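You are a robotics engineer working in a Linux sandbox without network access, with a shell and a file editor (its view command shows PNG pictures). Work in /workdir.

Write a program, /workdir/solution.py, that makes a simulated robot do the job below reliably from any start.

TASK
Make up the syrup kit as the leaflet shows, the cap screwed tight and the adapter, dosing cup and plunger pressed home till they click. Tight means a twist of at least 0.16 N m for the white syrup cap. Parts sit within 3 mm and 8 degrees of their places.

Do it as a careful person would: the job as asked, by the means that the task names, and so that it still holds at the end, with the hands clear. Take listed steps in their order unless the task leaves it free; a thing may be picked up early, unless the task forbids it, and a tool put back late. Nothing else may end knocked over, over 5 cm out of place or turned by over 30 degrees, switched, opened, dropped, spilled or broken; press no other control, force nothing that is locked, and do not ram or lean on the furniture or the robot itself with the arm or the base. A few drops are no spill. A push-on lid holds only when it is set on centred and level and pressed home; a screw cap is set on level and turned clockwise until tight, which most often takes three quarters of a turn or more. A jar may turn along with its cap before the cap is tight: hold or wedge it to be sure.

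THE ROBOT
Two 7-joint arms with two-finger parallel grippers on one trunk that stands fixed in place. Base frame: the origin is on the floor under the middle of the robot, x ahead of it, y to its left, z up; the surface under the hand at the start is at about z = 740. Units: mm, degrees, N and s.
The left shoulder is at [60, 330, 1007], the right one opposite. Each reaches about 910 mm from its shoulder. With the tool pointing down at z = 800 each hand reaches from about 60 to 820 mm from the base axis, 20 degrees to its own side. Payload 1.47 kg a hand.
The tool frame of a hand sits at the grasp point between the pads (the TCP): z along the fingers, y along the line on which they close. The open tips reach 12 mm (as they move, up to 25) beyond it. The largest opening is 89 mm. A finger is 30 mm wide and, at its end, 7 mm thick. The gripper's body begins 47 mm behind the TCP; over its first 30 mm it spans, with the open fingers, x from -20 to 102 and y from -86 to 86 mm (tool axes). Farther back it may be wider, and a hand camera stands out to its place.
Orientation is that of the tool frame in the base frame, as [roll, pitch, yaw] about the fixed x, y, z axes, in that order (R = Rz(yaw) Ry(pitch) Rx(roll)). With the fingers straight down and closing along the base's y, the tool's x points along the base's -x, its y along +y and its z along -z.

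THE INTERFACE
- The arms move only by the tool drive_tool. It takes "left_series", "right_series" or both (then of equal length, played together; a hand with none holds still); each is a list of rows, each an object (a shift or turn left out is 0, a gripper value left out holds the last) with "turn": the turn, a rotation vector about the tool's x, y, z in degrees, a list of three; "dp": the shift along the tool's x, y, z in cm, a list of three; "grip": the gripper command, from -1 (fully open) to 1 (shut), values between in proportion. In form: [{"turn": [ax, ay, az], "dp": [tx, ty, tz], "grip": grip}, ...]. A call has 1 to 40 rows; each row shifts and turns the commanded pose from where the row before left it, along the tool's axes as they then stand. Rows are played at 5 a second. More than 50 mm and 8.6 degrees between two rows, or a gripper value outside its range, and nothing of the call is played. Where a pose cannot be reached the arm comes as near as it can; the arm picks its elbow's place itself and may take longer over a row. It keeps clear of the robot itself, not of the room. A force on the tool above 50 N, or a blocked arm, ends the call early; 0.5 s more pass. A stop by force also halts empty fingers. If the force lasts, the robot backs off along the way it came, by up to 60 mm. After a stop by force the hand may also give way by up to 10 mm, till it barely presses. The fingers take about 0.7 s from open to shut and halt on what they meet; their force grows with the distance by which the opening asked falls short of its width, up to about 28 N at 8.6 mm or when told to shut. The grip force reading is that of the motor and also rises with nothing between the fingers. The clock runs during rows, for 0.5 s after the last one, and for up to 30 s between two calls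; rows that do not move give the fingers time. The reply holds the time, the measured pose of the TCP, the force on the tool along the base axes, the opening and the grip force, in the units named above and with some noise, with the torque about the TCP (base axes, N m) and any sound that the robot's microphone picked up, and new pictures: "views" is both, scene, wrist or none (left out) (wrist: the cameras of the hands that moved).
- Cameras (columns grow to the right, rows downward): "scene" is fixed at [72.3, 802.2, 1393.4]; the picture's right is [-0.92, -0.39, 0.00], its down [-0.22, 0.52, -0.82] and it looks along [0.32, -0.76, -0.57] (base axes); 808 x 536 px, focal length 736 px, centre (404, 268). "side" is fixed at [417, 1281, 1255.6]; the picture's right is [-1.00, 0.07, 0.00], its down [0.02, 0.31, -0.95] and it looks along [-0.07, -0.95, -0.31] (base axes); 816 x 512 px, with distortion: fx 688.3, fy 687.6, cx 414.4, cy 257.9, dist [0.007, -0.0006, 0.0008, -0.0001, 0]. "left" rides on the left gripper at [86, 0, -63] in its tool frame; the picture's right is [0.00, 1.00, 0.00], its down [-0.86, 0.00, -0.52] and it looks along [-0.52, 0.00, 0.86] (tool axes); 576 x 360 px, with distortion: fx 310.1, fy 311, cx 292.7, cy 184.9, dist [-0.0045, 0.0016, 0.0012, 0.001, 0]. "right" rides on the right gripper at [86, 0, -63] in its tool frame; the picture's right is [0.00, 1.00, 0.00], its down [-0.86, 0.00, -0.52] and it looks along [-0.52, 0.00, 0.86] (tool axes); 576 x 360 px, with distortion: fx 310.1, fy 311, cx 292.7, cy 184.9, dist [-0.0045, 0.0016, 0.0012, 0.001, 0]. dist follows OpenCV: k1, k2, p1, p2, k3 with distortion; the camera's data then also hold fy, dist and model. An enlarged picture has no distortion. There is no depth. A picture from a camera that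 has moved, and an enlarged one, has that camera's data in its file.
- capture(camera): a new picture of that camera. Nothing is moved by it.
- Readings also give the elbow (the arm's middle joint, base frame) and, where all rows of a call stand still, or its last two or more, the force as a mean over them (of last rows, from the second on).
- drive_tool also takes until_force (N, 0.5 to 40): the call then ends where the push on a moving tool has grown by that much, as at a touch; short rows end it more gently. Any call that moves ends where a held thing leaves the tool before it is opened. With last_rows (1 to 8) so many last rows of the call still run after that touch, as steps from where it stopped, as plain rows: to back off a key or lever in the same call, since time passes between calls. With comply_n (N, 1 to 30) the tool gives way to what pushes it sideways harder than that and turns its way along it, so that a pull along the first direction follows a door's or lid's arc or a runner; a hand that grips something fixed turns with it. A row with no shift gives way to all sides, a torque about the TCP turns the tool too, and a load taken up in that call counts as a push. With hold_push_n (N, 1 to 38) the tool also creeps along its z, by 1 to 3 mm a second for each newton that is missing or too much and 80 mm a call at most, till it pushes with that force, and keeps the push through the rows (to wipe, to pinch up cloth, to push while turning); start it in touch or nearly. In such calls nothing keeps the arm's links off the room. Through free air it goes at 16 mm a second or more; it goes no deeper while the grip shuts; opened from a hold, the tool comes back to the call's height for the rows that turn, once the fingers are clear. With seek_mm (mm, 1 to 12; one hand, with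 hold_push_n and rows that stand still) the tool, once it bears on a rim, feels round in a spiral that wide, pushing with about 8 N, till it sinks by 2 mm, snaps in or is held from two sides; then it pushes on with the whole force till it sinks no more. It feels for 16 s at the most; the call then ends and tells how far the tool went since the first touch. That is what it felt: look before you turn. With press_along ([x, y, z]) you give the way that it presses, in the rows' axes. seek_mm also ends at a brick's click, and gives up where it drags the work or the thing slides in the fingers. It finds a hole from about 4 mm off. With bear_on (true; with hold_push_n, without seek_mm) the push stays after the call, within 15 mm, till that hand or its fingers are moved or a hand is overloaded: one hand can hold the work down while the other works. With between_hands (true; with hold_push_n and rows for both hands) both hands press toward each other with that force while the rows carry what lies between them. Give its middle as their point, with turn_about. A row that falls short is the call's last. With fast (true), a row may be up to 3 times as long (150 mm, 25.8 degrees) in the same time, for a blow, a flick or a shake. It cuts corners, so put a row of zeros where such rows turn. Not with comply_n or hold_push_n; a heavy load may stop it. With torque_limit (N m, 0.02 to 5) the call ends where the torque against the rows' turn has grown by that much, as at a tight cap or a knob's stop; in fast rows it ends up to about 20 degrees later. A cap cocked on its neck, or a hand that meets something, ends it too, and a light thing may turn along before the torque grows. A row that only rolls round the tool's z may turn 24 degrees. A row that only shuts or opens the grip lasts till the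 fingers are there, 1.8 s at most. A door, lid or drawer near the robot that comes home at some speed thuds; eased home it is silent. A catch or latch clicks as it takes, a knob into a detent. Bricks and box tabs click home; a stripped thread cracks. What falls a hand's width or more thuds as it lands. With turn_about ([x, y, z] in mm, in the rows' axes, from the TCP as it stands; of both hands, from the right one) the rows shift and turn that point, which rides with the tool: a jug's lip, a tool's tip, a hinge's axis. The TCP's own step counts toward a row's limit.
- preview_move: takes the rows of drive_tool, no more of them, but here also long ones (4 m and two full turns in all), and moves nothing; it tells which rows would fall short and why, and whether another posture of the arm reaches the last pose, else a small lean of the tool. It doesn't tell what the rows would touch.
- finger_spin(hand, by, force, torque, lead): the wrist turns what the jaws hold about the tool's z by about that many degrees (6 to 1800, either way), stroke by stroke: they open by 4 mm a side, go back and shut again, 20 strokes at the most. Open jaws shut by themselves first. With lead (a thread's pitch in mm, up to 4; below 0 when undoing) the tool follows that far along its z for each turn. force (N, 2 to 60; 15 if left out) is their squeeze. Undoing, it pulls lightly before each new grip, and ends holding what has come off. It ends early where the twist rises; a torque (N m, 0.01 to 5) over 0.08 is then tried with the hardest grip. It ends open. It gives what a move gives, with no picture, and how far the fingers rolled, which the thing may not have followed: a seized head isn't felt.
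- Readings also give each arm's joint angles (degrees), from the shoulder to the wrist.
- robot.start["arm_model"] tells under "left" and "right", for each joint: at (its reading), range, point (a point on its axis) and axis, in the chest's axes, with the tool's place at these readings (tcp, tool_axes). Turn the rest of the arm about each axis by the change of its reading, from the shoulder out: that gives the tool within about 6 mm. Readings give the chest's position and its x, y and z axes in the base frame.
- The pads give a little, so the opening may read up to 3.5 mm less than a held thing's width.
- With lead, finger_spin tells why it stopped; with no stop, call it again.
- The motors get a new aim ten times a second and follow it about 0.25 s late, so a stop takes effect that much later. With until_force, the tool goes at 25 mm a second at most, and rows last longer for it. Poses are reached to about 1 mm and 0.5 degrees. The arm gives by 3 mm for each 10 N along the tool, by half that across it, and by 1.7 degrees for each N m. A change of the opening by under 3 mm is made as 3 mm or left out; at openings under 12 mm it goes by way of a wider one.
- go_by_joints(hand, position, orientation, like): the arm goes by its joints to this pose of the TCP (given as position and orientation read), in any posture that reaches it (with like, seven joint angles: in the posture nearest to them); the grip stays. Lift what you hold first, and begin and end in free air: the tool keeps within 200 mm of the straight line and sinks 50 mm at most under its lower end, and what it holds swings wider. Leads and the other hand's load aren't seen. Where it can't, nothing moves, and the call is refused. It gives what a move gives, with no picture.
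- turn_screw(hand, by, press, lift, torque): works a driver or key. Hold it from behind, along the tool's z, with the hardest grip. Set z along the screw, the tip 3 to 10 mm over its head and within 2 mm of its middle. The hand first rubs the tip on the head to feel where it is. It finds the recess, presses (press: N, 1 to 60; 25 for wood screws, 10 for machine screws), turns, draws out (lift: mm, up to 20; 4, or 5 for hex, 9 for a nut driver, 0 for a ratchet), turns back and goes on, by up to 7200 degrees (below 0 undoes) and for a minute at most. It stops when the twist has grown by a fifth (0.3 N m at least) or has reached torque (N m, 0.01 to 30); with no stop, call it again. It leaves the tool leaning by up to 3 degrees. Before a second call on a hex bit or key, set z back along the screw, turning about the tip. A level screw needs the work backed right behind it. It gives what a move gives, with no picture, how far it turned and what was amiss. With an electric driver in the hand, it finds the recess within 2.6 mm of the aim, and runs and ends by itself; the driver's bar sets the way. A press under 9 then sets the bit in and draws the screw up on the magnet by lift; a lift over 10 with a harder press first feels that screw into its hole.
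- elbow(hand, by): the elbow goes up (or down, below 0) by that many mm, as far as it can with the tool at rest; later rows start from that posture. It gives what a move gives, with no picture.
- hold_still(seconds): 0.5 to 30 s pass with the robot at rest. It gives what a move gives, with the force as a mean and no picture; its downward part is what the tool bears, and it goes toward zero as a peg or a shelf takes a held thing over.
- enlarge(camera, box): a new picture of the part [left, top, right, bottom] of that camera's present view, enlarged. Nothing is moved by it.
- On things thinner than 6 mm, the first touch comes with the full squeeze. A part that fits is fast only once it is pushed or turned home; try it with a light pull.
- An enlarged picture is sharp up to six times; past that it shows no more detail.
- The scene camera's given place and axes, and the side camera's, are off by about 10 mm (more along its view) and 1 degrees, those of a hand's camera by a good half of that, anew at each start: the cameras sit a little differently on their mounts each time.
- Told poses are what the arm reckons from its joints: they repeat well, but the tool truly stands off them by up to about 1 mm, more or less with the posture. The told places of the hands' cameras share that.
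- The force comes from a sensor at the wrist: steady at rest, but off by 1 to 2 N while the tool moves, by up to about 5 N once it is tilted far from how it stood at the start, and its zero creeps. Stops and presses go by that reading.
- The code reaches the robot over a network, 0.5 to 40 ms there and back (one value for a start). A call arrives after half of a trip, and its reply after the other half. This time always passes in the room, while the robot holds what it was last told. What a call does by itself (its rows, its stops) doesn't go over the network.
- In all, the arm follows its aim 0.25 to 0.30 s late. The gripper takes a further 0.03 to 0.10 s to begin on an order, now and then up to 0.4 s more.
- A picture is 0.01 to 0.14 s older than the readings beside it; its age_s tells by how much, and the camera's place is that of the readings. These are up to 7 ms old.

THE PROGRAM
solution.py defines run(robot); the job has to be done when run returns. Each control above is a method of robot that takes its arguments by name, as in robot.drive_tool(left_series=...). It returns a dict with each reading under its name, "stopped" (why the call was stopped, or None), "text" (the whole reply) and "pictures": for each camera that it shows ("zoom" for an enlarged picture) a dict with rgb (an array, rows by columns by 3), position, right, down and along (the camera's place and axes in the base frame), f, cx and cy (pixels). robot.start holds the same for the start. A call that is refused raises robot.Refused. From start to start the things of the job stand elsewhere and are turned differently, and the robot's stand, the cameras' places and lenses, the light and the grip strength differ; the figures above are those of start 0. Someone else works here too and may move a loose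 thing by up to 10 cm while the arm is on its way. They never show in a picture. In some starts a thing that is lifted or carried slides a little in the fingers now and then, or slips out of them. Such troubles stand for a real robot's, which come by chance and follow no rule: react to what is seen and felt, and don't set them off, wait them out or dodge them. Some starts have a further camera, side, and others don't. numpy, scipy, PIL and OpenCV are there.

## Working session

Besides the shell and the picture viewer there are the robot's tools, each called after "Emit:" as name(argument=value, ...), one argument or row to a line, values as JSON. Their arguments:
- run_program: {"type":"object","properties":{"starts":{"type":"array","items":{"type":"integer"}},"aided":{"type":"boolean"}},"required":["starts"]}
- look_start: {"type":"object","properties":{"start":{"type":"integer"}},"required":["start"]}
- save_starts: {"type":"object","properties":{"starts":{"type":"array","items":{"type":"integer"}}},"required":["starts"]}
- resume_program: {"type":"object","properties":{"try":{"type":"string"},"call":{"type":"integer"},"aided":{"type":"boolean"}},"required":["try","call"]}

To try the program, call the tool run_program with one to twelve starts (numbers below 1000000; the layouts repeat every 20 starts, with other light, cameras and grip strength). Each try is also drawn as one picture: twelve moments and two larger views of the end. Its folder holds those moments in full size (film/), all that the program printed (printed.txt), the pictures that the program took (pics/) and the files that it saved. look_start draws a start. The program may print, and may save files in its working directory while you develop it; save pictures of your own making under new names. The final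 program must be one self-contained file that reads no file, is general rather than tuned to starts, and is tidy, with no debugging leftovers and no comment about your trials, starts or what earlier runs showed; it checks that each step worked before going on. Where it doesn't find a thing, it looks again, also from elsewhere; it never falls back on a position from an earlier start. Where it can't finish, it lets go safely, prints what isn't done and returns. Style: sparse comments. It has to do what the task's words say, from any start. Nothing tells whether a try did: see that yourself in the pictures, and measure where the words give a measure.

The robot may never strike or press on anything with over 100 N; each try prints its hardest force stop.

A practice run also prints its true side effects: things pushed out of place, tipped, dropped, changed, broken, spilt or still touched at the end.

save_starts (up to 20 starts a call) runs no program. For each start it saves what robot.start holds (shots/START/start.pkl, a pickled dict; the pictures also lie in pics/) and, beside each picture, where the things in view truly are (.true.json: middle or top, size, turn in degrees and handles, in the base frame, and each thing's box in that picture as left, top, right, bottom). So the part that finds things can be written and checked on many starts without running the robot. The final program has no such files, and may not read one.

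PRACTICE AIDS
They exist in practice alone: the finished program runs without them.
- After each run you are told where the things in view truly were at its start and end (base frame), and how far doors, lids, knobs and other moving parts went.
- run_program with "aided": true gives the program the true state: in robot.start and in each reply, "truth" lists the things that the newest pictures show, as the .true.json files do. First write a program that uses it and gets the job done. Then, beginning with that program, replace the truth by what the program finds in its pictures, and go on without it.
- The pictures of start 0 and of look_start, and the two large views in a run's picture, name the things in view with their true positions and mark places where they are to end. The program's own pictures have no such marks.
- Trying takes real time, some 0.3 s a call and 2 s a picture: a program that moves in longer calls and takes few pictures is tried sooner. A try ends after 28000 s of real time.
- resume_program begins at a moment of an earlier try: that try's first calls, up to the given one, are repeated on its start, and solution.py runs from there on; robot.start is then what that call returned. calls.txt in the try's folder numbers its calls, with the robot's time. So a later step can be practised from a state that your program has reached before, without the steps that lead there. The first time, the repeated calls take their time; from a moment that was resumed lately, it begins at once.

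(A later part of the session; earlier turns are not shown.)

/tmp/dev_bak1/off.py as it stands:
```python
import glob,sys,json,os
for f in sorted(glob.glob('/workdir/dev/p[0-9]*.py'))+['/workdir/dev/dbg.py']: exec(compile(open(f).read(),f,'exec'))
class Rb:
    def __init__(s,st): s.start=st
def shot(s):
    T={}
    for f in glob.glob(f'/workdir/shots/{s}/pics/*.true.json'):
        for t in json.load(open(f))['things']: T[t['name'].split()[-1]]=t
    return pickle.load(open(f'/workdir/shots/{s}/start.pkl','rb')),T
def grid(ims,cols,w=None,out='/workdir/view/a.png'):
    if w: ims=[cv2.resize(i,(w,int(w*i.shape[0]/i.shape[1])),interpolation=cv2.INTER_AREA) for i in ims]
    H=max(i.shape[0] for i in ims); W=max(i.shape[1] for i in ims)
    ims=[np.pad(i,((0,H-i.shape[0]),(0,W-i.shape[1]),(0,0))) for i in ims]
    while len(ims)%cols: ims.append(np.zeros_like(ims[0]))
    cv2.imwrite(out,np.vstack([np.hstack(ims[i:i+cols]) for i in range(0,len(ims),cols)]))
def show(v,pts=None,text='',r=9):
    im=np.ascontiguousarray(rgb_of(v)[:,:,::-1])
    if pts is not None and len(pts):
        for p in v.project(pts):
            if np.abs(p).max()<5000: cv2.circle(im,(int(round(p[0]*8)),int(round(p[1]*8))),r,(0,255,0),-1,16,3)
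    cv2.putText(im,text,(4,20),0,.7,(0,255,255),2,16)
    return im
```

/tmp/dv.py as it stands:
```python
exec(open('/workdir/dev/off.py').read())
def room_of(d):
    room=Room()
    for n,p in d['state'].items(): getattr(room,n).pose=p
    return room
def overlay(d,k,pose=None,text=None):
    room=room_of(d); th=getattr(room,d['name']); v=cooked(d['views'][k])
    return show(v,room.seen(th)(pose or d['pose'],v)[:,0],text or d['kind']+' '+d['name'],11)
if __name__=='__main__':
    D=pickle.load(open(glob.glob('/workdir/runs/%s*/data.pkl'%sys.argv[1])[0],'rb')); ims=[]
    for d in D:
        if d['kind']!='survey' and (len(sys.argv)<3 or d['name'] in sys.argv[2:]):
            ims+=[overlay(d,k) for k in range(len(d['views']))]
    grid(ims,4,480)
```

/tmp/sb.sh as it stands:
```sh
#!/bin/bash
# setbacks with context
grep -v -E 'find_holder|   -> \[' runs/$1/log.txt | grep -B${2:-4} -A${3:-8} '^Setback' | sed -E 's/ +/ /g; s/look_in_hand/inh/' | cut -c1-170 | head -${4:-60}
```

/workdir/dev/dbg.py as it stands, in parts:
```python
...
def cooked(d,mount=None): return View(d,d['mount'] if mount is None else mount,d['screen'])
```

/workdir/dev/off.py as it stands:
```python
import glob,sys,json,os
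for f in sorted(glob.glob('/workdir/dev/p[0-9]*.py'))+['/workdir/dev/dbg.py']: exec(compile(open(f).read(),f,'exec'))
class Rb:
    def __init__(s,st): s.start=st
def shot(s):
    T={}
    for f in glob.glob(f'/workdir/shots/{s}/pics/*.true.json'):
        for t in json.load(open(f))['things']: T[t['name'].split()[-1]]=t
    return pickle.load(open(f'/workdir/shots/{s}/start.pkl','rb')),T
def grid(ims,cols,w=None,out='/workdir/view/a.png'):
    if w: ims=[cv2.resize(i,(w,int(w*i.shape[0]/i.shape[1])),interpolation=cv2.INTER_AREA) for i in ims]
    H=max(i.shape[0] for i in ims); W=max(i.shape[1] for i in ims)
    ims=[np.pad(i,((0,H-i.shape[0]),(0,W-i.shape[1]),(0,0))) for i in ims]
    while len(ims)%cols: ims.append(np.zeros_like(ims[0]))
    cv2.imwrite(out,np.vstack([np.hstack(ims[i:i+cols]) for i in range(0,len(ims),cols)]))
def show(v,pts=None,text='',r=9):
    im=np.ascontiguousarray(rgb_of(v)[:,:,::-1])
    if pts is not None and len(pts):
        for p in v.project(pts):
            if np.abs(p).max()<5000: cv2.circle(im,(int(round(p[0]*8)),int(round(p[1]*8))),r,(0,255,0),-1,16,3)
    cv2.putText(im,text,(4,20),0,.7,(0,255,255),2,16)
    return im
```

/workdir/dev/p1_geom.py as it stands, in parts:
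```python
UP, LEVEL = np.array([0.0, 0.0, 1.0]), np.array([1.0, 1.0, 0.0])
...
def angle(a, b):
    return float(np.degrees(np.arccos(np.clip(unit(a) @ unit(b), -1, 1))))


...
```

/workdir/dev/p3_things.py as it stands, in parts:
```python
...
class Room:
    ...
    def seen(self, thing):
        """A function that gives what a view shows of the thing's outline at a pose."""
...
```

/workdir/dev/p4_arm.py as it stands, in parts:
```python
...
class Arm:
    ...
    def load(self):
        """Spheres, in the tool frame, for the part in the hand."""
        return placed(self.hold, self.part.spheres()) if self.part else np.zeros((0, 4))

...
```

Emit:
run_program(
  starts=[42,44,48,60,61,63,66,71,78,67],
  aided=true,
)

```text
start 42: the program ran to its end; ended at 1366 s after 1232 calls; force stops 0; side effects: none; picture: runs/035_start42/film.png
truly, at the start (base frame, mm): beige kit holder middle [584.0, -128.0, 766.0], turned -91.0 degrees; brown syrup bottle middle [685.0, -202.0, 795.0], turned 12.0 degrees; oral syringe barrel middle [612.0, -344.0, 758.0], turned 126.0 degrees; teal neck adapter middle [621.0, 143.0, 754.0], turned -53.0 degrees; white syrup cap middle [455.0, -39.0, 758.0], turned -70.0 degrees; clear dosing cup middle [611.0, -415.0, 759.0], turned 85.0 degrees; purple plunger middle [509.0, -301.0, 788.0], turned -91.0 degrees; syrup work board middle [554.0, -127.0, 757.0], turned -91.0 degrees
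truly, at the end (base frame, mm): beige kit holder middle [580.0, -134.0, 766.0], turned -90.0 degrees; brown syrup bottle middle [581.0, -112.0, 799.0], turned -12.0 degrees; oral syringe barrel middle [579.0, -169.0, 790.0], turned -134.0 degrees; teal neck adapter middle [581.0, -112.0, 841.0], turned -120.0 degrees; white syrup cap middle [581.0, -112.0, 841.0], turned 80.0 degrees; clear dosing cup middle [581.0, -112.0, 842.0], turned 135.0 degrees; purple plunger middle [578.0, -170.0, 803.0], turned -77.0 degrees
Setback: there is no way to reach the cup
Setback: there is no way to reach the cup
Setback: there is no way to reach the cup
Setback: there is no way to reach the cup
Setback: there is no way to reach the cup
Setback: there is no way to reach the cup
Setback: there is no way to reach the cup
Setback: there is no way to reach the cup
Setback: there is no way to reach the cup
Setback: there is no way to reach the cup
Setback: there is no way to reach the cup
The kit is made up.

start 44: the program ran to its end; ended at 771 s after 583 calls; force stops 0; side effects: none; picture: runs/035_start44/film.png
truly, at the start (base frame, mm): beige kit holder middle [519.0, -74.0, 766.0], turned -91.0 degrees; brown syrup bottle middle [419.0, 206.0, 795.0], turned 22.0 degrees; oral syringe barrel middle [607.0, -251.0, 758.0], turned -57.0 degrees; teal neck adapter middle [406.0, 6.0, 754.0], turned -147.0 degrees; white syrup cap middle [609.0, 221.0, 758.0], turned 88.0 degrees; clear dosing cup middle [461.0, -337.0, 759.0], turned 40.0 degrees; purple plunger middle [445.0, -248.0, 788.0], turned -91.0 degrees; syrup work board middle [489.0, -73.0, 757.0], turned -91.0 degrees; syrup leaflet middle [801.0, -111.0, 873.0], turned -90.0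 degrees
truly, at the end (base frame, mm): beige kit holder middle [518.0, -75.0, 766.0], turned -97.0 degrees; brown syrup bottle middle [522.0, -53.0, 799.0], turned 41.0 degrees; oral syringe barrel middle [513.0, -110.0, 790.0], turned -100.0 degrees; teal neck adapter middle [522.0, -53.0, 841.0], turned -113.0 degrees; white syrup cap middle [522.0, -53.0, 841.0], turned -62.0 degrees; clear dosing cup middle [522.0, -53.0, 842.0], turned 81.0 degrees; purple plunger middle [513.0, -110.0, 803.0], turned -76.0 degrees
The kit is made up.

start 48: the program ran to its end; ended at 927 s after 725 calls; force stops 0; side effects: none; picture: runs/035_start48/film.png
truly, at the start (base frame, mm): beige kit holder middle [465.0, 126.0, 766.0], turned -91.0 degrees; brown syrup bottle middle [457.0, 6.0, 795.0], turned 152.0 degrees; oral syringe barrel middle [627.0, 144.0, 750.0], turned -21.0 degrees; teal neck adapter middle [429.0, 420.0, 754.0], turned -100.0 degrees; white syrup cap middle [549.0, 408.0, 758.0], turned -21.0 degrees; clear dosing cup middle [311.0, -39.0, 759.0], turned -128.0 degrees; purple plunger middle [391.0, -48.0, 788.0], turned -91.0 degrees; syrup work board middle [435.0, 126.0, 757.0], turned -91.0 degrees; syrup leaflet middle [744.0, 25.0, 873.0], turned -92.0 degrees
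truly, at the end (base frame, mm): beige kit holder middle [466.0, 131.0, 766.0], turned -94.0 degrees; brown syrup bottle middle [466.0, 154.0, 799.0], turned -101.0 degrees; oral syringe barrel middle [463.0, 98.0, 790.0], turned 91.0 degrees; teal neck adapter middle [466.0, 154.0, 841.0], turned -58.0 degrees; white syrup cap middle [466.0, 154.0, 841.0], turned -143.0 degrees; clear dosing cup middle [466.0, 154.0, 842.0], turned -133.0 degrees; purple plunger middle [462.0, 98.0, 803.0], turned -76.0 degrees; syrup work board middle [435.0, 126.0, 757.0], turned -91.0 degrees
Setback: the adapter has moved
Setback: the holder is not where it was
The kit is made up.

start 60: the program ran to its end; ended at 791 s after 614 calls; force stops 0; side effects: none; picture: runs/035_start60/film.png
truly, at the start (base frame, mm): beige kit holder middle [421.0, 50.0, 766.0], turned -89.0 degrees; brown syrup bottle middle [322.0, 169.0, 795.0], turned 101.0 degrees; oral syringe barrel middle [283.0, 34.0, 758.0], turned -140.0 degrees; teal neck adapter middle [507.0, 226.0, 754.0], turned 49.0 degrees; white syrup cap middle [401.0, 362.0, 758.0], turned -125.0 degrees; clear dosing cup middle [551.0, -127.0, 756.0], turned 5.0 degrees; purple plunger middle [353.0, -126.0, 788.0], turned -89.0 degrees; syrup leaflet middle [709.0, 1.0, 873.0], turned -88.0 degrees; syrup work board middle [391.0, 50.0, 757.0], turned -89.0 degrees
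truly, at the end (base frame, mm): beige kit holder middle [422.0, 47.0, 766.0], turned -94.0 degrees; brown syrup bottle middle [425.0, 70.0, 799.0], turned -112.0 degrees; oral syringe barrel middle [418.0, 13.0, 790.0], turned 120.0 degrees; teal neck adapter middle [425.0, 70.0, 841.0], turned 174.0 degrees; white syrup cap middle [425.0, 70.0, 841.0], turned -180.0 degrees; clear dosing cup middle [425.0, 70.0, 842.0], turned -100.0 degrees; purple plunger middle [418.0, 13.0, 803.0], turned -74.0 degrees
Setback: the adapter has moved
The kit is made up.

start 61: the program ran to its end; ended at 710 s after 542 calls; force stops 0; side effects: none; picture: runs/035_start61/film.png
truly, at the start (base frame, mm): beige kit holder middle [411.0, -91.0, 766.0], turned -86.0 degrees; brown syrup bottle middle [504.0, -94.0, 795.0], turned -26.0 degrees; oral syringe barrel middle [528.0, 41.0, 755.0], turned 41.0 degrees; teal neck adapter middle [431.0, -178.0, 754.0], turned -78.0 degrees; white syrup cap middle [332.0, -110.0, 758.0], turned 62.0 degrees; clear dosing cup middle [486.0, -347.0, 759.0], turned -117.0 degrees; purple plunger middle [354.0, -270.0, 788.0], turned -86.0 degrees; syrup work board middle [381.0, -93.0, 757.0], turned -86.0 degrees; syrup leaflet middle [673.0, -6.0, 873.0], turned -89.0 degrees
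truly, at the end (base frame, mm): beige kit holder middle [414.0, -85.0, 766.0], turned -88.0 degrees; brown syrup bottle middle [414.0, -63.0, 799.0], turned -124.0 degrees; oral syringe barrel middle [415.0, -119.0, 790.0], turned -103.0 degrees; teal neck adapter middle [414.0, -63.0, 841.0], turned 139.0 degrees; white syrup cap middle [414.0, -63.0, 841.0], turned -175.0 degrees; clear dosing cup middle [414.0, -63.0, 842.0], turned -85.0 degrees; purple plunger middle [415.0, -119.0, 803.0], turned -71.0 degrees; syrup work board middle [381.0, -93.0, 757.0], turned -86.0 degrees
The kit is made up.

start 63: the program ran to its end; ended at 739 s after 564 calls; force stops 0; side effects: none; picture: runs/035_start63/film.png
truly, at the start (base frame, mm): beige kit holder middle [571.0, -65.0, 766.0], turned -88.0 degrees; brown syrup bottle middle [533.0, 48.0, 795.0], turned 178.0 degrees; oral syringe barrel middle [695.0, -94.0, 755.0], turned 44.0 degrees; teal neck adapter middle [594.0, 214.0, 754.0], turned 43.0 degrees; white syrup cap middle [508.0, 129.0, 758.0], turned 146.0 degrees; clear dosing cup middle [597.0, -283.0, 759.0], turned -39.0 degrees; purple plunger middle [507.0, -243.0, 788.0], turned -88.0 degrees; syrup work board middle [541.0, -67.0, 757.0], turned -88.0 degrees
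truly, at the end (base frame, mm): beige kit holder middle [572.0, -66.0, 766.0], turned -89.0 degrees; brown syrup bottle middle [573.0, -44.0, 799.0], turned 158.0 degrees; oral syringe barrel middle [573.0, -99.0, 790.0], turned -73.0 degrees; teal neck adapter middle [573.0, -44.0, 841.0], turned 8.0 degrees; white syrup cap middle [573.0, -44.0, 841.0], turned -46.0 degrees; clear dosing cup middle [573.0, -44.0, 842.0], turned -9.0 degrees; purple plunger middle [573.0, -99.0, 803.0], turned -73.0 degrees
The kit is made up.

start 66: the program ran to its end; ended at 735 s after 534 calls; force stops 0; side effects: none; picture: runs/035_start66/film.png
truly, at the start (base frame, mm): beige kit holder middle [470.0, -107.0, 766.0], turned -88.0 degrees; brown syrup bottle middle [567.0, 40.0, 795.0], turned 159.0 degrees; oral syringe barrel middle [605.0, -279.0, 753.0], turned -42.0 degrees; teal neck adapter middle [505.0, -1.0, 754.0], turned 90.0 degrees; white syrup cap middle [369.0, -28.0, 758.0], turned 128.0 degrees; clear dosing cup middle [476.0, -414.0, 759.0], turned 80.0 degrees; purple plunger middle [406.0, -284.0, 788.0], turned -88.0 degrees; syrup work board middle [440.0, -108.0, 757.0], turned -88.0 degrees; syrup leaflet middle [739.0, -48.0, 873.0], turned -89.0 degrees
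truly, at the end (base frame, mm): beige kit holder middle [473.0, -105.0, 766.0], turned -95.0 degrees; brown syrup bottle middle [475.0, -82.0, 799.0], turned 52.0 degrees; oral syringe barrel middle [471.0, -139.0, 790.0], turned -146.0 degrees; teal neck adapter middle [475.0, -82.0, 841.0], turned -20.0 degrees; white syrup cap middle [475.0, -82.0, 841.0], turned -164.0 degrees; clear dosing cup middle [475.0, -82.0, 842.0], turned 139.0 degrees; purple plunger middle [471.0, -139.0, 803.0], turned -73.0 degrees
The kit is made up.

start 71: the program ran to its end; ended at 824 s after 603 calls; force stops 0; side effects: none; picture: runs/035_start71/film.png
truly, at the start (base frame, mm): beige kit holder middle [534.0, -117.0, 766.0], turned -87.0 degrees; brown syrup bottle middle [564.0, 170.0, 795.0], turned 32.0 degrees; oral syringe barrel middle [611.0, -78.0, 758.0], turned 108.0 degrees; teal neck adapter middle [405.0, 43.0, 754.0], turned 174.0 degrees; white syrup cap middle [651.0, 80.0, 756.0], turned 105.0 degrees; clear dosing cup middle [377.0, -327.0, 759.0], turned 170.0 degrees; purple plunger middle [472.0, -295.0, 788.0], turned -87.0 degrees; syrup work board middle [504.0, -118.0, 757.0], turned -87.0 degrees; red tape gun middle [598.0, 686.0, 769.0], turned 0.0 degrees
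truly, at the end (base frame, mm): beige kit holder middle [538.0, -114.0, 766.0], turned -89.0 degrees; brown syrup bottle middle [539.0, -91.0, 799.0], turned -19.0 degrees; oral syringe barrel middle [539.0, -147.0, 790.0], turned -146.0 degrees; teal neck adapter middle [539.0, -91.0, 841.0], turned 134.0 degrees; white syrup cap middle [539.0, -91.0, 841.0], turned 124.0 degrees; clear dosing cup middle [539.0, -91.0, 842.0], turned -158.0 degrees; purple plunger middle [539.0, -147.0, 803.0], turned -72.0 degrees
The kit is made up.

start 78: the program ran to its end; ended at 1514 s after 1443 calls; force stops 0; side effects: none; picture: runs/035_start78/film.png
truly, at the start (base frame, mm): beige kit holder middle [466.0, 176.0, 766.0], turned -87.0 degrees; brown syrup bottle middle [389.0, 287.0, 795.0], turned 174.0 degrees; oral syringe barrel middle [544.0, 49.0, 758.0], turned 150.0 degrees; teal neck adapter middle [592.0, 216.0, 750.0], turned 5.0 degrees; white syrup cap middle [575.0, 169.0, 758.0], turned -15.0 degrees; clear dosing cup middle [445.0, 73.0, 759.0], turned -10.0 degrees; purple plunger middle [406.0, -3.0, 788.0], turned -87.0 degrees; syrup work board middle [436.0, 174.0, 757.0], turned -87.0 degrees; syrup leaflet middle [742.0, 28.0, 873.0], turned -87.0 degrees
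truly, at the end (base frame, mm): beige kit holder middle [471.0, 174.0, 766.0], turned -89.0 degrees; brown syrup bottle middle [471.0, 195.0, 799.0], turned 84.0 degrees; oral syringe barrel middle [472.0, 140.0, 790.0], turned -164.0 degrees; teal neck adapter middle [471.0, 195.0, 841.0], turned 78.0 degrees; white syrup cap middle [471.0, 195.0, 841.0], turned 130.0 degrees; clear dosing cup middle [471.0, 195.0, 842.0], turned -69.0 degrees; purple plunger middle [472.0, 140.0, 804.0], turned -76.0 degrees; syrup work board middle [436.0, 174.0, 757.0], turned -87.0 degrees
Setback: the plunger did not click
Setback: the plunger did not click
Setback: the plunger did not click
Setback: the plunger did not click
Setback: the plunger did not click
Setback: the plunger did not click
Setback: the plunger did not click
Setback: the plunger did not click
Setback: the plunger did not click
Setback: the plunger did not click
Setback: the plunger did not click
Setback: the plunger did not click
Setback: the plunger did not click
Setback: the plunger did not click
Not done: plunger

start 67: the program ran to its end; ended at 730 s after 559 calls; force stops 0; side effects: none; picture: runs/035_start67/film.png
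truly, at the start (base frame, mm): beige kit holder middle [408.0, 170.0, 766.0], turned -89.0 degrees; brown syrup bottle middle [261.0, 404.0, 795.0], turned 171.0 degrees; oral syringe barrel middle [487.0, 84.0, 758.0], turned -167.0 degrees; teal neck adapter middle [288.0, 328.0, 754.0], turned -3.0 degrees; white syrup cap middle [243.0, 160.0, 758.0], turned -74.0 degrees; clear dosing cup middle [450.0, -149.0, 759.0], turned 34.0 degrees; purple plunger middle [342.0, -6.0, 788.0], turned -89.0 degrees; syrup leaflet middle [727.0, 43.0, 873.0], turned -109.0 degrees; syrup work board middle [378.0, 170.0, 757.0], turned -89.0 degrees
truly, at the end (base frame, mm): beige kit holder middle [412.0, 166.0, 766.0], turned -94.0 degrees; brown syrup bottle middle [414.0, 188.0, 799.0], turned 117.0 degrees; oral syringe barrel middle [409.0, 132.0, 790.0], turned -109.0 degrees; teal neck adapter middle [414.0, 188.0, 841.0], turned -45.0 degrees; white syrup cap middle [414.0, 188.0, 841.0], turned 119.0 degrees; clear dosing cup middle [414.0, 188.0, 842.0], turned 59.0 degrees; purple plunger middle [409.0, 132.0, 803.0], turned -74.0 degrees; syrup work board middle [378.0, 170.0, 757.0], turned -89.0 degrees
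The kit is made up.
```

```bash
cd /workdir; /tmp/sb.sh 035_start42 8 5 24; echo; /tmp/sb.sh 035_start48 12 12 | tail -26; echo; /tmp/sb.sh 035_start78 14 14 50
```

```text
 r drive t 532.2 [579.9, -111.6, 877.7] F [-0.2, 0.0, 1.2] Tz -0.02 w 33.9 the right tool went since the first touch: [-0.5, -2.0, -7.0] stop 3 (right): it sank and bears
#394 set_in right cup
 #402 look r cap sup 0.73 [0.73 0.6 ] moved [ 0.37 -0.11 -1.07] 1.4 err [-0.12 0.15 0.94] 1.2
 #404 inh r cup sup 0.72 [0.44 0.72] moved [0.43 0.27 0.19] 10.7 err [-0.34 -1.62 -2.68] 1.2
 r drive t 552.5 [575.5, -115.0, 884.1] F [-0.4, -0.1, 0.5] Tz -0.01 w 33.9 stop 6 (right): FORCE
 r drive t 556.0 [575.8, -114.4, 866.1] F [-0.3, -0.4, 1.9] Tz -0.01 w 35.2 the right tool went since the first touch: [-0.9, 0.2, -17.9] stop 3 (right): it sank and bear
 #419 look r cup sup 0.73 [0.59 0.83] moved [ 0.69 0.54 -1.16] 0.3 err [-0.43 -0.31 -2.22] 0.3
#419 press cup
Setback: there is no way to reach the cup
#419 free_hands
#488 survey 36 views
 cup [0.58] [0.58 0.15 0.13 0.11] [ 578.92 -111.97 851.76] 1 err [-1.08 0.03 -2.24] 0.9 KIT
 barrel [0.52] [0.52 0.26 0.18 0.16] [ 645.18 -326.33 760.88] 86 err [ 0.55 -0.58 -0.43] 2.5 
 plunger [0.74] [0.74] [ 508.85 -300.28 831.85] 1 err [-1.15 0.72 3.85] 1.1 
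#488 press cup
Setback: there is no way to reach the cup
#488 free_hands
#539 survey 30 views
 cup [0.59] [0.59 0.57 0.15 0.13] [ 578.9 -111.67 851.92] 0 err [-1.1 0.33 -2.08] 0.5 KIT
 barrel [0.5] [0.5 0.16 0.13 0.12] [ 646.33 -326.61 758.76] 85 err [ 1.7 -0.86 -2.55] 2.5 
 plunger [0.71] [0.71 0.67 0.03 0. ] [ 509.42 -301.25 826.22] 0 err [-0.58 -0.25 -1.78] 0.2 
#539 press cup
Setback: there is no way to reach the cup
#539 free_hands

--
 #495 look l cup sup 0.71 [0.75 0.73] moved [-0.05 0.21 -0.1 ] 0.1 err [ 0.7 -1.15 -1.98] 0.5
 l drive t 659.0 [469.7, 145.4, 878.8] F [-0.3, -0.6, 0.2] Tz 0.0 w 0.0 stop 4 (left): FORCE
 l drive t 663.8 [469.7, 145.3, 876.6] F [-1.6, 0.4, 18.9] Tz 0.0 w 0.0 heard: snap
#505 pick_up barrel 
 #514 look l barrel sup 0.52 [0.54 0.65] moved [-2.02 3.98 0.27] 2.2 err [30.66 69.65 0.22] 170.9
 #521 inh l barrel sup 0.76 [0.76 0.76] moved [ 0.42 -0.54 0.39] 0.2 err [30.64 70.15 -0. ] 170.6
#523 set_in left barrel
 #532 look l holder sup 0.33 [0.2 0.26] moved [0. 0. 0.] 0.0 err [ 1.74 -1.19 0.47] 0.0
#536 set_in left barrel
 #544 look l holder sup 0.33 [0.24 0.24] moved [0. 0. 0.] 0.0 err [ 1.74 -1.19 0.47] 0.0
#548 set_in left barrel
 #556 look l holder sup 0.33 [0.22 0.24] moved [0. 0. 0.] 0.0 err [ 1.74 -1.19 0.47] 0.0
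Setback: the holder is not where it was
#556 free_hands
#559 put_down left 
 #565 inh l barrel sup 0.84 [0.84 0.83] moved [ 0.26 -0.01 0.13] 0.5 err [-76.27 -4.46 -0.18] 167.0
 l drive t 741.8 [327.9, 121.2, 781.2] F [0.1, -0.7, 0.2] Tz 0.02 w 15.2 stop 15 (left): FORCE
#616 survey 24 views
 barrel [0.42] [0.42 0.4 0.37 0.36] [301.67 125.83 758.65] 85 err [-76.09 -4.47 -2. ] 170.0 
 plunger [0.68] [0.68 0.67 0.02] [391.5 -49.2 827.12] 1 err [ 0.5 -1.2 -0.88] 0.6 
#616 pick_up barrel 
 #625 look r barrel sup 0.45 [0.38 0.4 ] moved [0.45 0.65 0.26] 0.4 err [-75.64 -3.82 -1.74] 169.8
 #630 inh r barrel sup 0.64 [0.51 0.64] moved [ 0.9 -0.32 -1.92] 0.2 err [-76.39 -3.72 0.15] 169.6
#632 set_in right barrel
 #640 look r holder sup 0.74 [0.65 0.55] moved [-2.18 -0.56 -2.05] 0.1 err [-0.83 -1.59 -2.09] 0.1

 l drive t 640.5 [483.8, 120.0, 811.2] F [-1.5, 1.3, 4.4] Tz -0.07 w 14.7 the left tool went since the first touch: [0.5, -0.4, -19.9] stop 3 (left): it sank and bears ag
 #488 look l barrel sup 0.42 [0.43 0.55] moved [-2.62 3.07 9.34] 2.0 err [-1.42 1.31 10.13] 2.3
#488 pick_up plunger 
 #498 look l plunger sup 0.72 [0.88 0.88] moved [0.75 0.02 1.4 ] 0.3 err [ 1.13 -0.38 0.96] 0.1
 #502 inh l plunger sup 0.92 [0.83 0.92] moved [-0.11 -0.04 0.66] 0.7 err [ 1.09 -0.48 0.6 ] 0.7
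#504 set_in left plunger
 #512 look l barrel sup 0.50 [0.57 0.44] moved [ 4.06 -2.35 -0.85] 5.2 err [ 2.64 -1.04 9.28] 5.2
 #514 inh l plunger sup 0.85 [0.74 0.85] moved [-0.01 -0.26 0.59] 0.4 err [1.14 0.28 0.17] 0.3
 l drive t 684.1 [472.1, 142.1, 925.2] F [-0.1, 0.5, 1.3] Tz 0.01 w 17.9 stop 10 (left): FORCE
 l drive t 690.1 [473.4, 141.2, 925.1] F [0.0, 0.2, 1.1] Tz 0.0 w 17.9 stop 10 (left): FORCE
 l drive t 702.5 [470.2, 143.2, 861.4] F [-0.1, 0.3, 0.9] Tz 0.01 w 17.9 stop 40 (left): FORCE
 #538 look l plunger sup 0.80 [0.44 0.57] moved [-1.09 -0.78 -8.4 ] 0.6 err [0.68 0.26 0.83] 0.4
#538 press plunger
 #546 look l plunger sup 0.73 [0.85 1. ] moved [-0.18 0.24 -0.24] 0.7 err [0.5 0.5 0.58] 1.1
Setback: the plunger did not click
#551 free_hands
#600 survey 22 views
 plunger [0.67] [0.67 0.59] [470.71 141.19 847.79] 1 err [-1.29 0.19 3.79] 0.8 KIT
#600 press plunger
 #615 look l plunger sup 0.78 [0.7 0.94] moved [ 1.42 -0.4 -3.16] 0.6 err [ 0.13 -0.21 0.64] 0.6
Setback: the plunger did not click
#622 free_hands
#663 survey 19 views
 plunger [0.67] [0.67] [470.94 140.7 845.87] 3 err [-1.06 0.7 1.87] 2.8 KIT
#663 press plunger
 #674 look l plunger sup 0.78 [0.63 0.96] moved [ 1.4 -0.16 -1.24] 2.0 err [0.35 0.54 0.63] 0.8
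Setback: the plunger did not click
#680 free_hands
#732 survey 26 views
 plunger [0.66] [0.66 0.45] [470.73 141.33 847.88] 1 err [-1.27 1.33 3.88] 0.9 KIT
#732 press plunger
 #742 look l plunger sup 0.76 [0.7 0.93] moved [ 1.73 -0.75 -3.17] 0.9 err [0.46 0.59 0.72] 0.3
Setback: the plunger did not click
#749 free_hands
#803 survey 28 views
 plunger [0.72] [0.72 0.58] [470.86 140.96 847.28] 1 err [-1.14 0.96 3.28] 0.6 KIT
#803 press plunger
 #815 look l plunger sup 0.77 [0.67 0.95] moved [ 1.41 -0.2 -2.66] 0.3 err [0.27 0.76 0.62] 0.9
Setback: the plunger did not click
#822 free_hands
#872 survey 23 views
 plunger [0.66] [0.66 0.64] [470.73 141.09 847.77] 1 err [-1.27 1.09 3.77] 0.8 KIT
#872 press plunger
 #886 look l plunger sup 0.77 [0.68 0.94] moved [ 1.72 -0.36 -2.98] 0.9 err [0.45 0.72 0.79] 0.2
Setback: the plunger did not click
#893 free_hands
#936 survey 21 views
 plunger [0.68] [0.68] [471.05 140.81 845.78] 3 err [-0.95 0.81 1.78] 2.8 KIT
#936 press plunger
 #947 look l plunger sup 0.79 [0.65 0.95] moved [ 1.2 -0.06 -1.22] 1.9 err [0.24 0.75 0.57] 0.9
```

```bash
cd /workdir; cat /tmp/ov.py | head -30; python3 - <<'EOF'
exec(open('/workdir/dev/off.py').read())
ims=[]
for run,ns in (('035_start48',(532,640)),('035_start78',(488,512))):
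    for d in pickle.load(open(f'runs/{run}/data.pkl','rb')):
        if d['n'] in ns and d['kind']=='look':
            room=Room()
            for n,p in d['state'].items(): getattr(room,n).pose=p
            room.kit=[getattr(room,n) for n in d['kit']]; th=getattr(room,d['name'])
            for w in d['views']:
                v=cooked(w); ims.append(show(v,room.seen(th)(d['pose'],v)[:,0],'%d %.2f el%.0f'%(d['n'],d['sup'],90-angle(v.eye-d['pose'][0],UP))))
grid(ims,4,390)
EOF
```

```text
exec(open('/tmp/dv.py').read().split("if __name__")[0])
ims=[]
for a in sys.argv[2:]:
    s,ns=a.split(':'); D=pickle.load(open(glob.glob('/workdir/runs/%s_start%s/data.pkl'%(sys.argv[1],s))[0],'rb'))
    for d in D:
        if str(d.get('n')) in ns.split(',') and d['kind']!='survey': ims+=[overlay(d,k,text='%s #%d'%(s,d['n'])) for k in range(len(d['views']))]
grid(ims,3 if len(ims)<10 else 4,640 if len(ims)<10 else 480)
```

View /workdir/view/a.png

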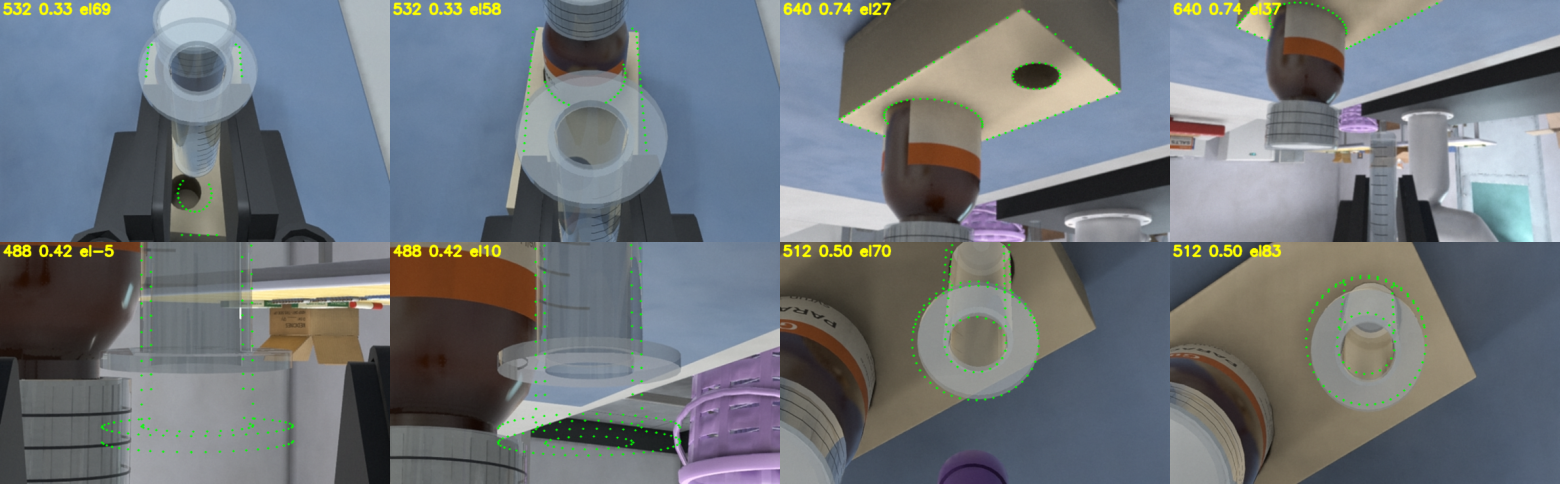

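```bash
cd /workdir; ls dev; wc -l dev/p*.py; cat dev/p0_head.py dev/p1_geom.py
```

```text
c1.py
c2.py
c3.py
c4.py
dbg.py
dbg2.py
mk.sh
off.py
old
p0_head.py
p1_geom.py
p2_vision.py
p3_things.py
p4_arm.py
p5_look.py
p6_job.py
sheet.py
   13 dev/p0_head.py
  204 dev/p1_geom.py
  156 dev/p2_vision.py
  367 dev/p3_things.py
  259 dev/p4_arm.py
  140 dev/p5_look.py
  298 dev/p6_job.py
 1437 total
"""Makes up the syrup kit: bottle, adapter, cap, dosing cup, syringe barrel and plunger.

Units are mm, degrees and N. A pose is a pair (position, rotation matrix) in the base frame.
"""
import re
from collections import namedtuple

import cv2
import numpy as np
from scipy import ndimage
from scipy.optimize import least_squares
from scipy.spatial.transform import Rotation

UP, LEVEL = np.array([0.0, 0.0, 1.0]), np.array([1.0, 1.0, 0.0])
TABLE_Z, BOARD_Z, HOLDER_Z = 740.0, 748.0, 784.0
FULL_OPENING, PADS, TWIST = 88.8, 15 * UP, 0.21
PARKED, RAISED = np.array([0.0, -52, 0, 135, 0, 97, 90]), np.array([0.0, -20, 0, 110, 0, 90, 90])


class Trouble(Exception):
    """A step went wrong in a way that looking again and retrying may mend."""


class Missing(Trouble):
    """Something is not to be seen from anywhere."""


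# ---------------------------------------------------------------- geometry

def unit(v):
    v = np.asarray(v, float)
    return v / np.maximum(np.linalg.norm(v, axis=-1, keepdims=True), 1e-12)


def length(v):
    return float(np.linalg.norm(v))


def rot(vector):
    return Rotation.from_rotvec(np.array(vector, float), degrees=True).as_matrix()


def rotvec(R):
    return Rotation.from_matrix(R).as_rotvec(degrees=True)


def angle(a, b):
    return float(np.degrees(np.arccos(np.clip(unit(a) @ unit(b), -1, 1))))


def azimuth(v):
    return float(np.degrees(np.arctan2(v[1], v[0])))


def heading(yaw):
    return rot([0, 0, yaw])[:, 0]


def align(a, b):
    """The shortest rotation that takes direction a to direction b."""
    normal = np.cross(unit(a), unit(b))
    return rot(angle(a, b) * (unit(normal) if length(normal) > 1e-9 else across(a)[0]))


def across(axis):
    """Two unit vectors square to axis and to each other."""
    axis = unit(axis)
    u = unit(np.cross(axis, np.where(np.abs(axis[..., 2:]) < 0.9, UP, [1.0, 0, 0])))
    return u, np.cross(axis, u)


def downward(yaw, tilt=0.0):
    """Fingers down with the camera toward yaw; tilt swings the fingertips toward the camera's side."""
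    return rot([0, 0, yaw]) @ np.diag([1.0, -1, -1]) @ rot([0, tilt, 0])


def straight(a, b, step):
    """Poses from a to b, at most that step and 8 degrees apart where 40 steps allow."""
    shift, spin = b[0] - a[0], rotvec(a[1].T @ b[1])
    count = int(np.clip(np.ceil(max(length(shift) / step, length(spin) / 8)), 1, 40))
    return [(a[0] + share * shift, a[1] @ rot(share * spin)) for share in np.linspace(0, 1, count + 1)]


def compose(outer, inner):
    return outer[0] + outer[1] @ inner[0], outer[1] @ inner[1]


def relative(outer, pose):
    return (pose[0] - outer[0]) @ outer[1], outer[1].T @ pose[1]


def placed(pose, spheres):
    return np.column_stack([pose[0] + spheres[:, :3] @ pose[1].T, spheres[:, 3]])


def lattice(*ranges):
    return np.stack(np.meshgrid(*ranges, indexing='ij'), -1).reshape(-1, len(ranges))


def upright(axis):
    """A rotation whose third column is axis and whose second is level."""
    side = across(axis)[0]
    return np.array([np.cross(side, unit(axis)), side, unit(axis)]).T


def box_distance(points, low, high):
    d = np.array([np.maximum(a - p, p - b) for p, a, b in zip(np.moveaxis(points, -1, 0), low, high)])
    return np.linalg.norm(np.maximum(d, 0), axis=0) + np.minimum(d.max(0), 0)


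def ring(centre, radius, count):
    """A level circle as an outline: rows of a point and its tangent."""
    t = np.linspace(0, 2 * np.pi, count, endpoint=False)
    outward = np.stack([np.cos(t), np.sin(t), 0 * t], -1)
    return np.stack([centre + radius * outward, np.cross(UP, outward)], 1)


def line(start, end, count):
    points = np.linspace(start, end, 2 * count + 1)[1::2]
    return np.stack([points, np.tile(unit(np.subtract(end, start)), (count, 1))], 1)


def rectangle(low, high, spacing):
    corners = np.array([[low[0], low[1], 0], [high[0], low[1], 0], [high[0], high[1], 0], [low[0], high[1], 0]])
    return np.vstack([line(a, b, int(length(b - a) / spacing)) for a, b in zip(corners, np.roll(corners, -1, 0))])


# ---------------------------------------------------------------- the robot's shape

def finger_reach(opening):
    """How far the fingertips stand beyond the TCP."""
    return np.sqrt(55.0 ** 2 - (opening / 2 - 9) ** 2) - 30


def gripper_spheres(opening):
    """Rows of x, y, z and radius in the tool frame."""
    tip, y = finger_reach(opening), opening / 2
    corner = np.interp(opening, [15, 40, 89], [54, 64, 80]), np.interp(opening, [15, 40, 89], [-45, -51, -69])
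    finger = np.vstack([
        lattice([-14, 14], [y + 1, y + 6], [tip - 1], [1.2]),
        lattice(np.linspace(-12, 12, 5), [y + 3.5], tip - np.array([3.6, 10, 18, 27, 36]), [3.6]),
        lattice([-3, 3], [y + 8.5], tip - np.array([13.5, 21, 29, 37]), [5.5]),
        lattice([-7, 7], [y + 11], [tip - 46], [8]),
        np.linspace([0, y + 19, tip - 54, 9], [0, *corner, 9], 4)])
    body = np.vstack([
        lattice([-8, 4, 16], np.linspace(-40, 40, 6), [-60], [13]),
        lattice([-6, 8], [-28, 0, 28], [-85], [25]),
        lattice([0], [-14, 14], [-115, -145], [39]),
        lattice([-45], [-7, 7], [-92, -112], [15]),
        [[0, 0, -175, 40], [0, -48, -166, 12], [93, 0, -81, 20], [72, 0, -96, 9], [54, 0, -108, 9]]])
    return np.vstack([finger, finger * [1, -1, 1, 1], body])


class Chain:
    """Kinematics of one arm, for many postures at once."""

    def __init__(self, start, hand):
        model = start['arm_model'][hand]
        chest, frame = np.array(start['chest position']), np.array(start['chest axes'])
        self.rest = np.array(model['at'])
        self.low, self.high = np.array(model['range']).T
        self.points = np.array(model['point']) @ frame + chest
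        self.axes = unit(np.array(model['axis']) @ frame)
        self.tcp = np.array(model['tcp']) @ frame + chest
        self.tool = rot(rotvec((np.array(model['tool_axes']) @ frame).T))
        self.side = 1 if hand == 'left' else -1

    def forward(self, joints):
        turn = np.radians(np.atleast_2d(joints) - self.rest)[:, :, None, None]
        R, shift = np.tile(np.eye(3), (len(turn), 1, 1)), 0
        points, axes = [], []
        for i in range(7):
            points.append(R @ self.points[i] + shift)
            axes.append(R @ self.axes[i])
            K = np.cross(np.eye(3), self.axes[i])
            R = R @ (np.eye(3) + np.sin(turn[:, i]) * K + (1 - np.cos(turn[:, i])) * (K @ K))
            shift = points[-1] - R @ self.points[i]
        return R @ self.tcp + shift, R @ self.tool, np.stack(points, 1), np.stack(axes, 1)

    def inverse(self, position, rotation, seeds, steps=30):
        """Postures near the seeds, with the third joint kept as it is, and which of them reach the pose."""
        q = np.array(np.atleast_2d(seeds), float)
        for _ in range(steps):
            tcp, tool, points, axes = self.forward(q)
            miss = np.hstack([(position - tcp) / 200, np.radians(rotvec(rotation @ tool.transpose(0, 2, 1)))])
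            if np.abs(miss).max() < 5e-4:
                break
            J = np.concatenate([np.cross(axes, tcp[:, None] - points) / 200, axes], 2)
            J[:, 2] = 0
            step = np.degrees(J @ np.linalg.solve(J.transpose(0, 2, 1) @ J + 2e-3 * np.eye(6), miss[..., None]))[..., 0]
            q += step / np.maximum(1, np.abs(step).max(1) / 25)[:, None]
            q[:, [4, 6]] = (q[:, [4, 6]] + 180) % 360 - 180
            q[:, [0, 1, 3, 5]] = np.clip(q, self.low, self.high)[:, [0, 1, 3, 5]]
        return q, (np.linalg.norm(miss, axis=1) < 3e-3) & (self.room(q) > 6)

    def room(self, q):
        return np.minimum(q - self.low, self.high - q).min(-1)

    def spheres(self, joints, hand_spheres):
        """Centres (posture, sphere, xyz) and radii that cover the arm and its hand."""
        tcp, tool, p, a = self.forward(joints)
        forearm, outer, wrist = a[:, 4] * -self.side, a[:, 3] * self.side, a[:, 5] * self.side
        bend = p[:, 4] - 225 * forearm
        heel = p[:, 6] - 97 * tool[:, :, 2]
        links = [(p[:, 1], p[:, 2], 60, 5),
                 (p[:, 3] - 40 * outer, p[:, 3] + 65 * outer, 55, 3),
                 (p[:, 3] + 65 * outer, bend + 65 * outer, 52, 4),
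                 (bend, p[:, 4] - 110 * forearm, 48, 3),
                 (p[:, 4] - 70 * forearm + 25 * wrist, p[:, 4] + 45 * wrist, 46, 3),
                 (p[:, 4] - 10 * wrist, heel, 46, 3),
                 (heel, p[:, 6] - 50 * tool[:, :, 2], 43, 2)]
        centres = [np.linspace(start, end, count, axis=1) for start, end, _, count in links]
        radii = [np.full(count, radius) for _, _, radius, count in links]
        centres.append(tcp[:, None] + hand_spheres[:, :3] @ tool.transpose(0, 2, 1))
        return np.concatenate(centres, 1), np.concatenate(radii + [hand_spheres[:, 3]])
```

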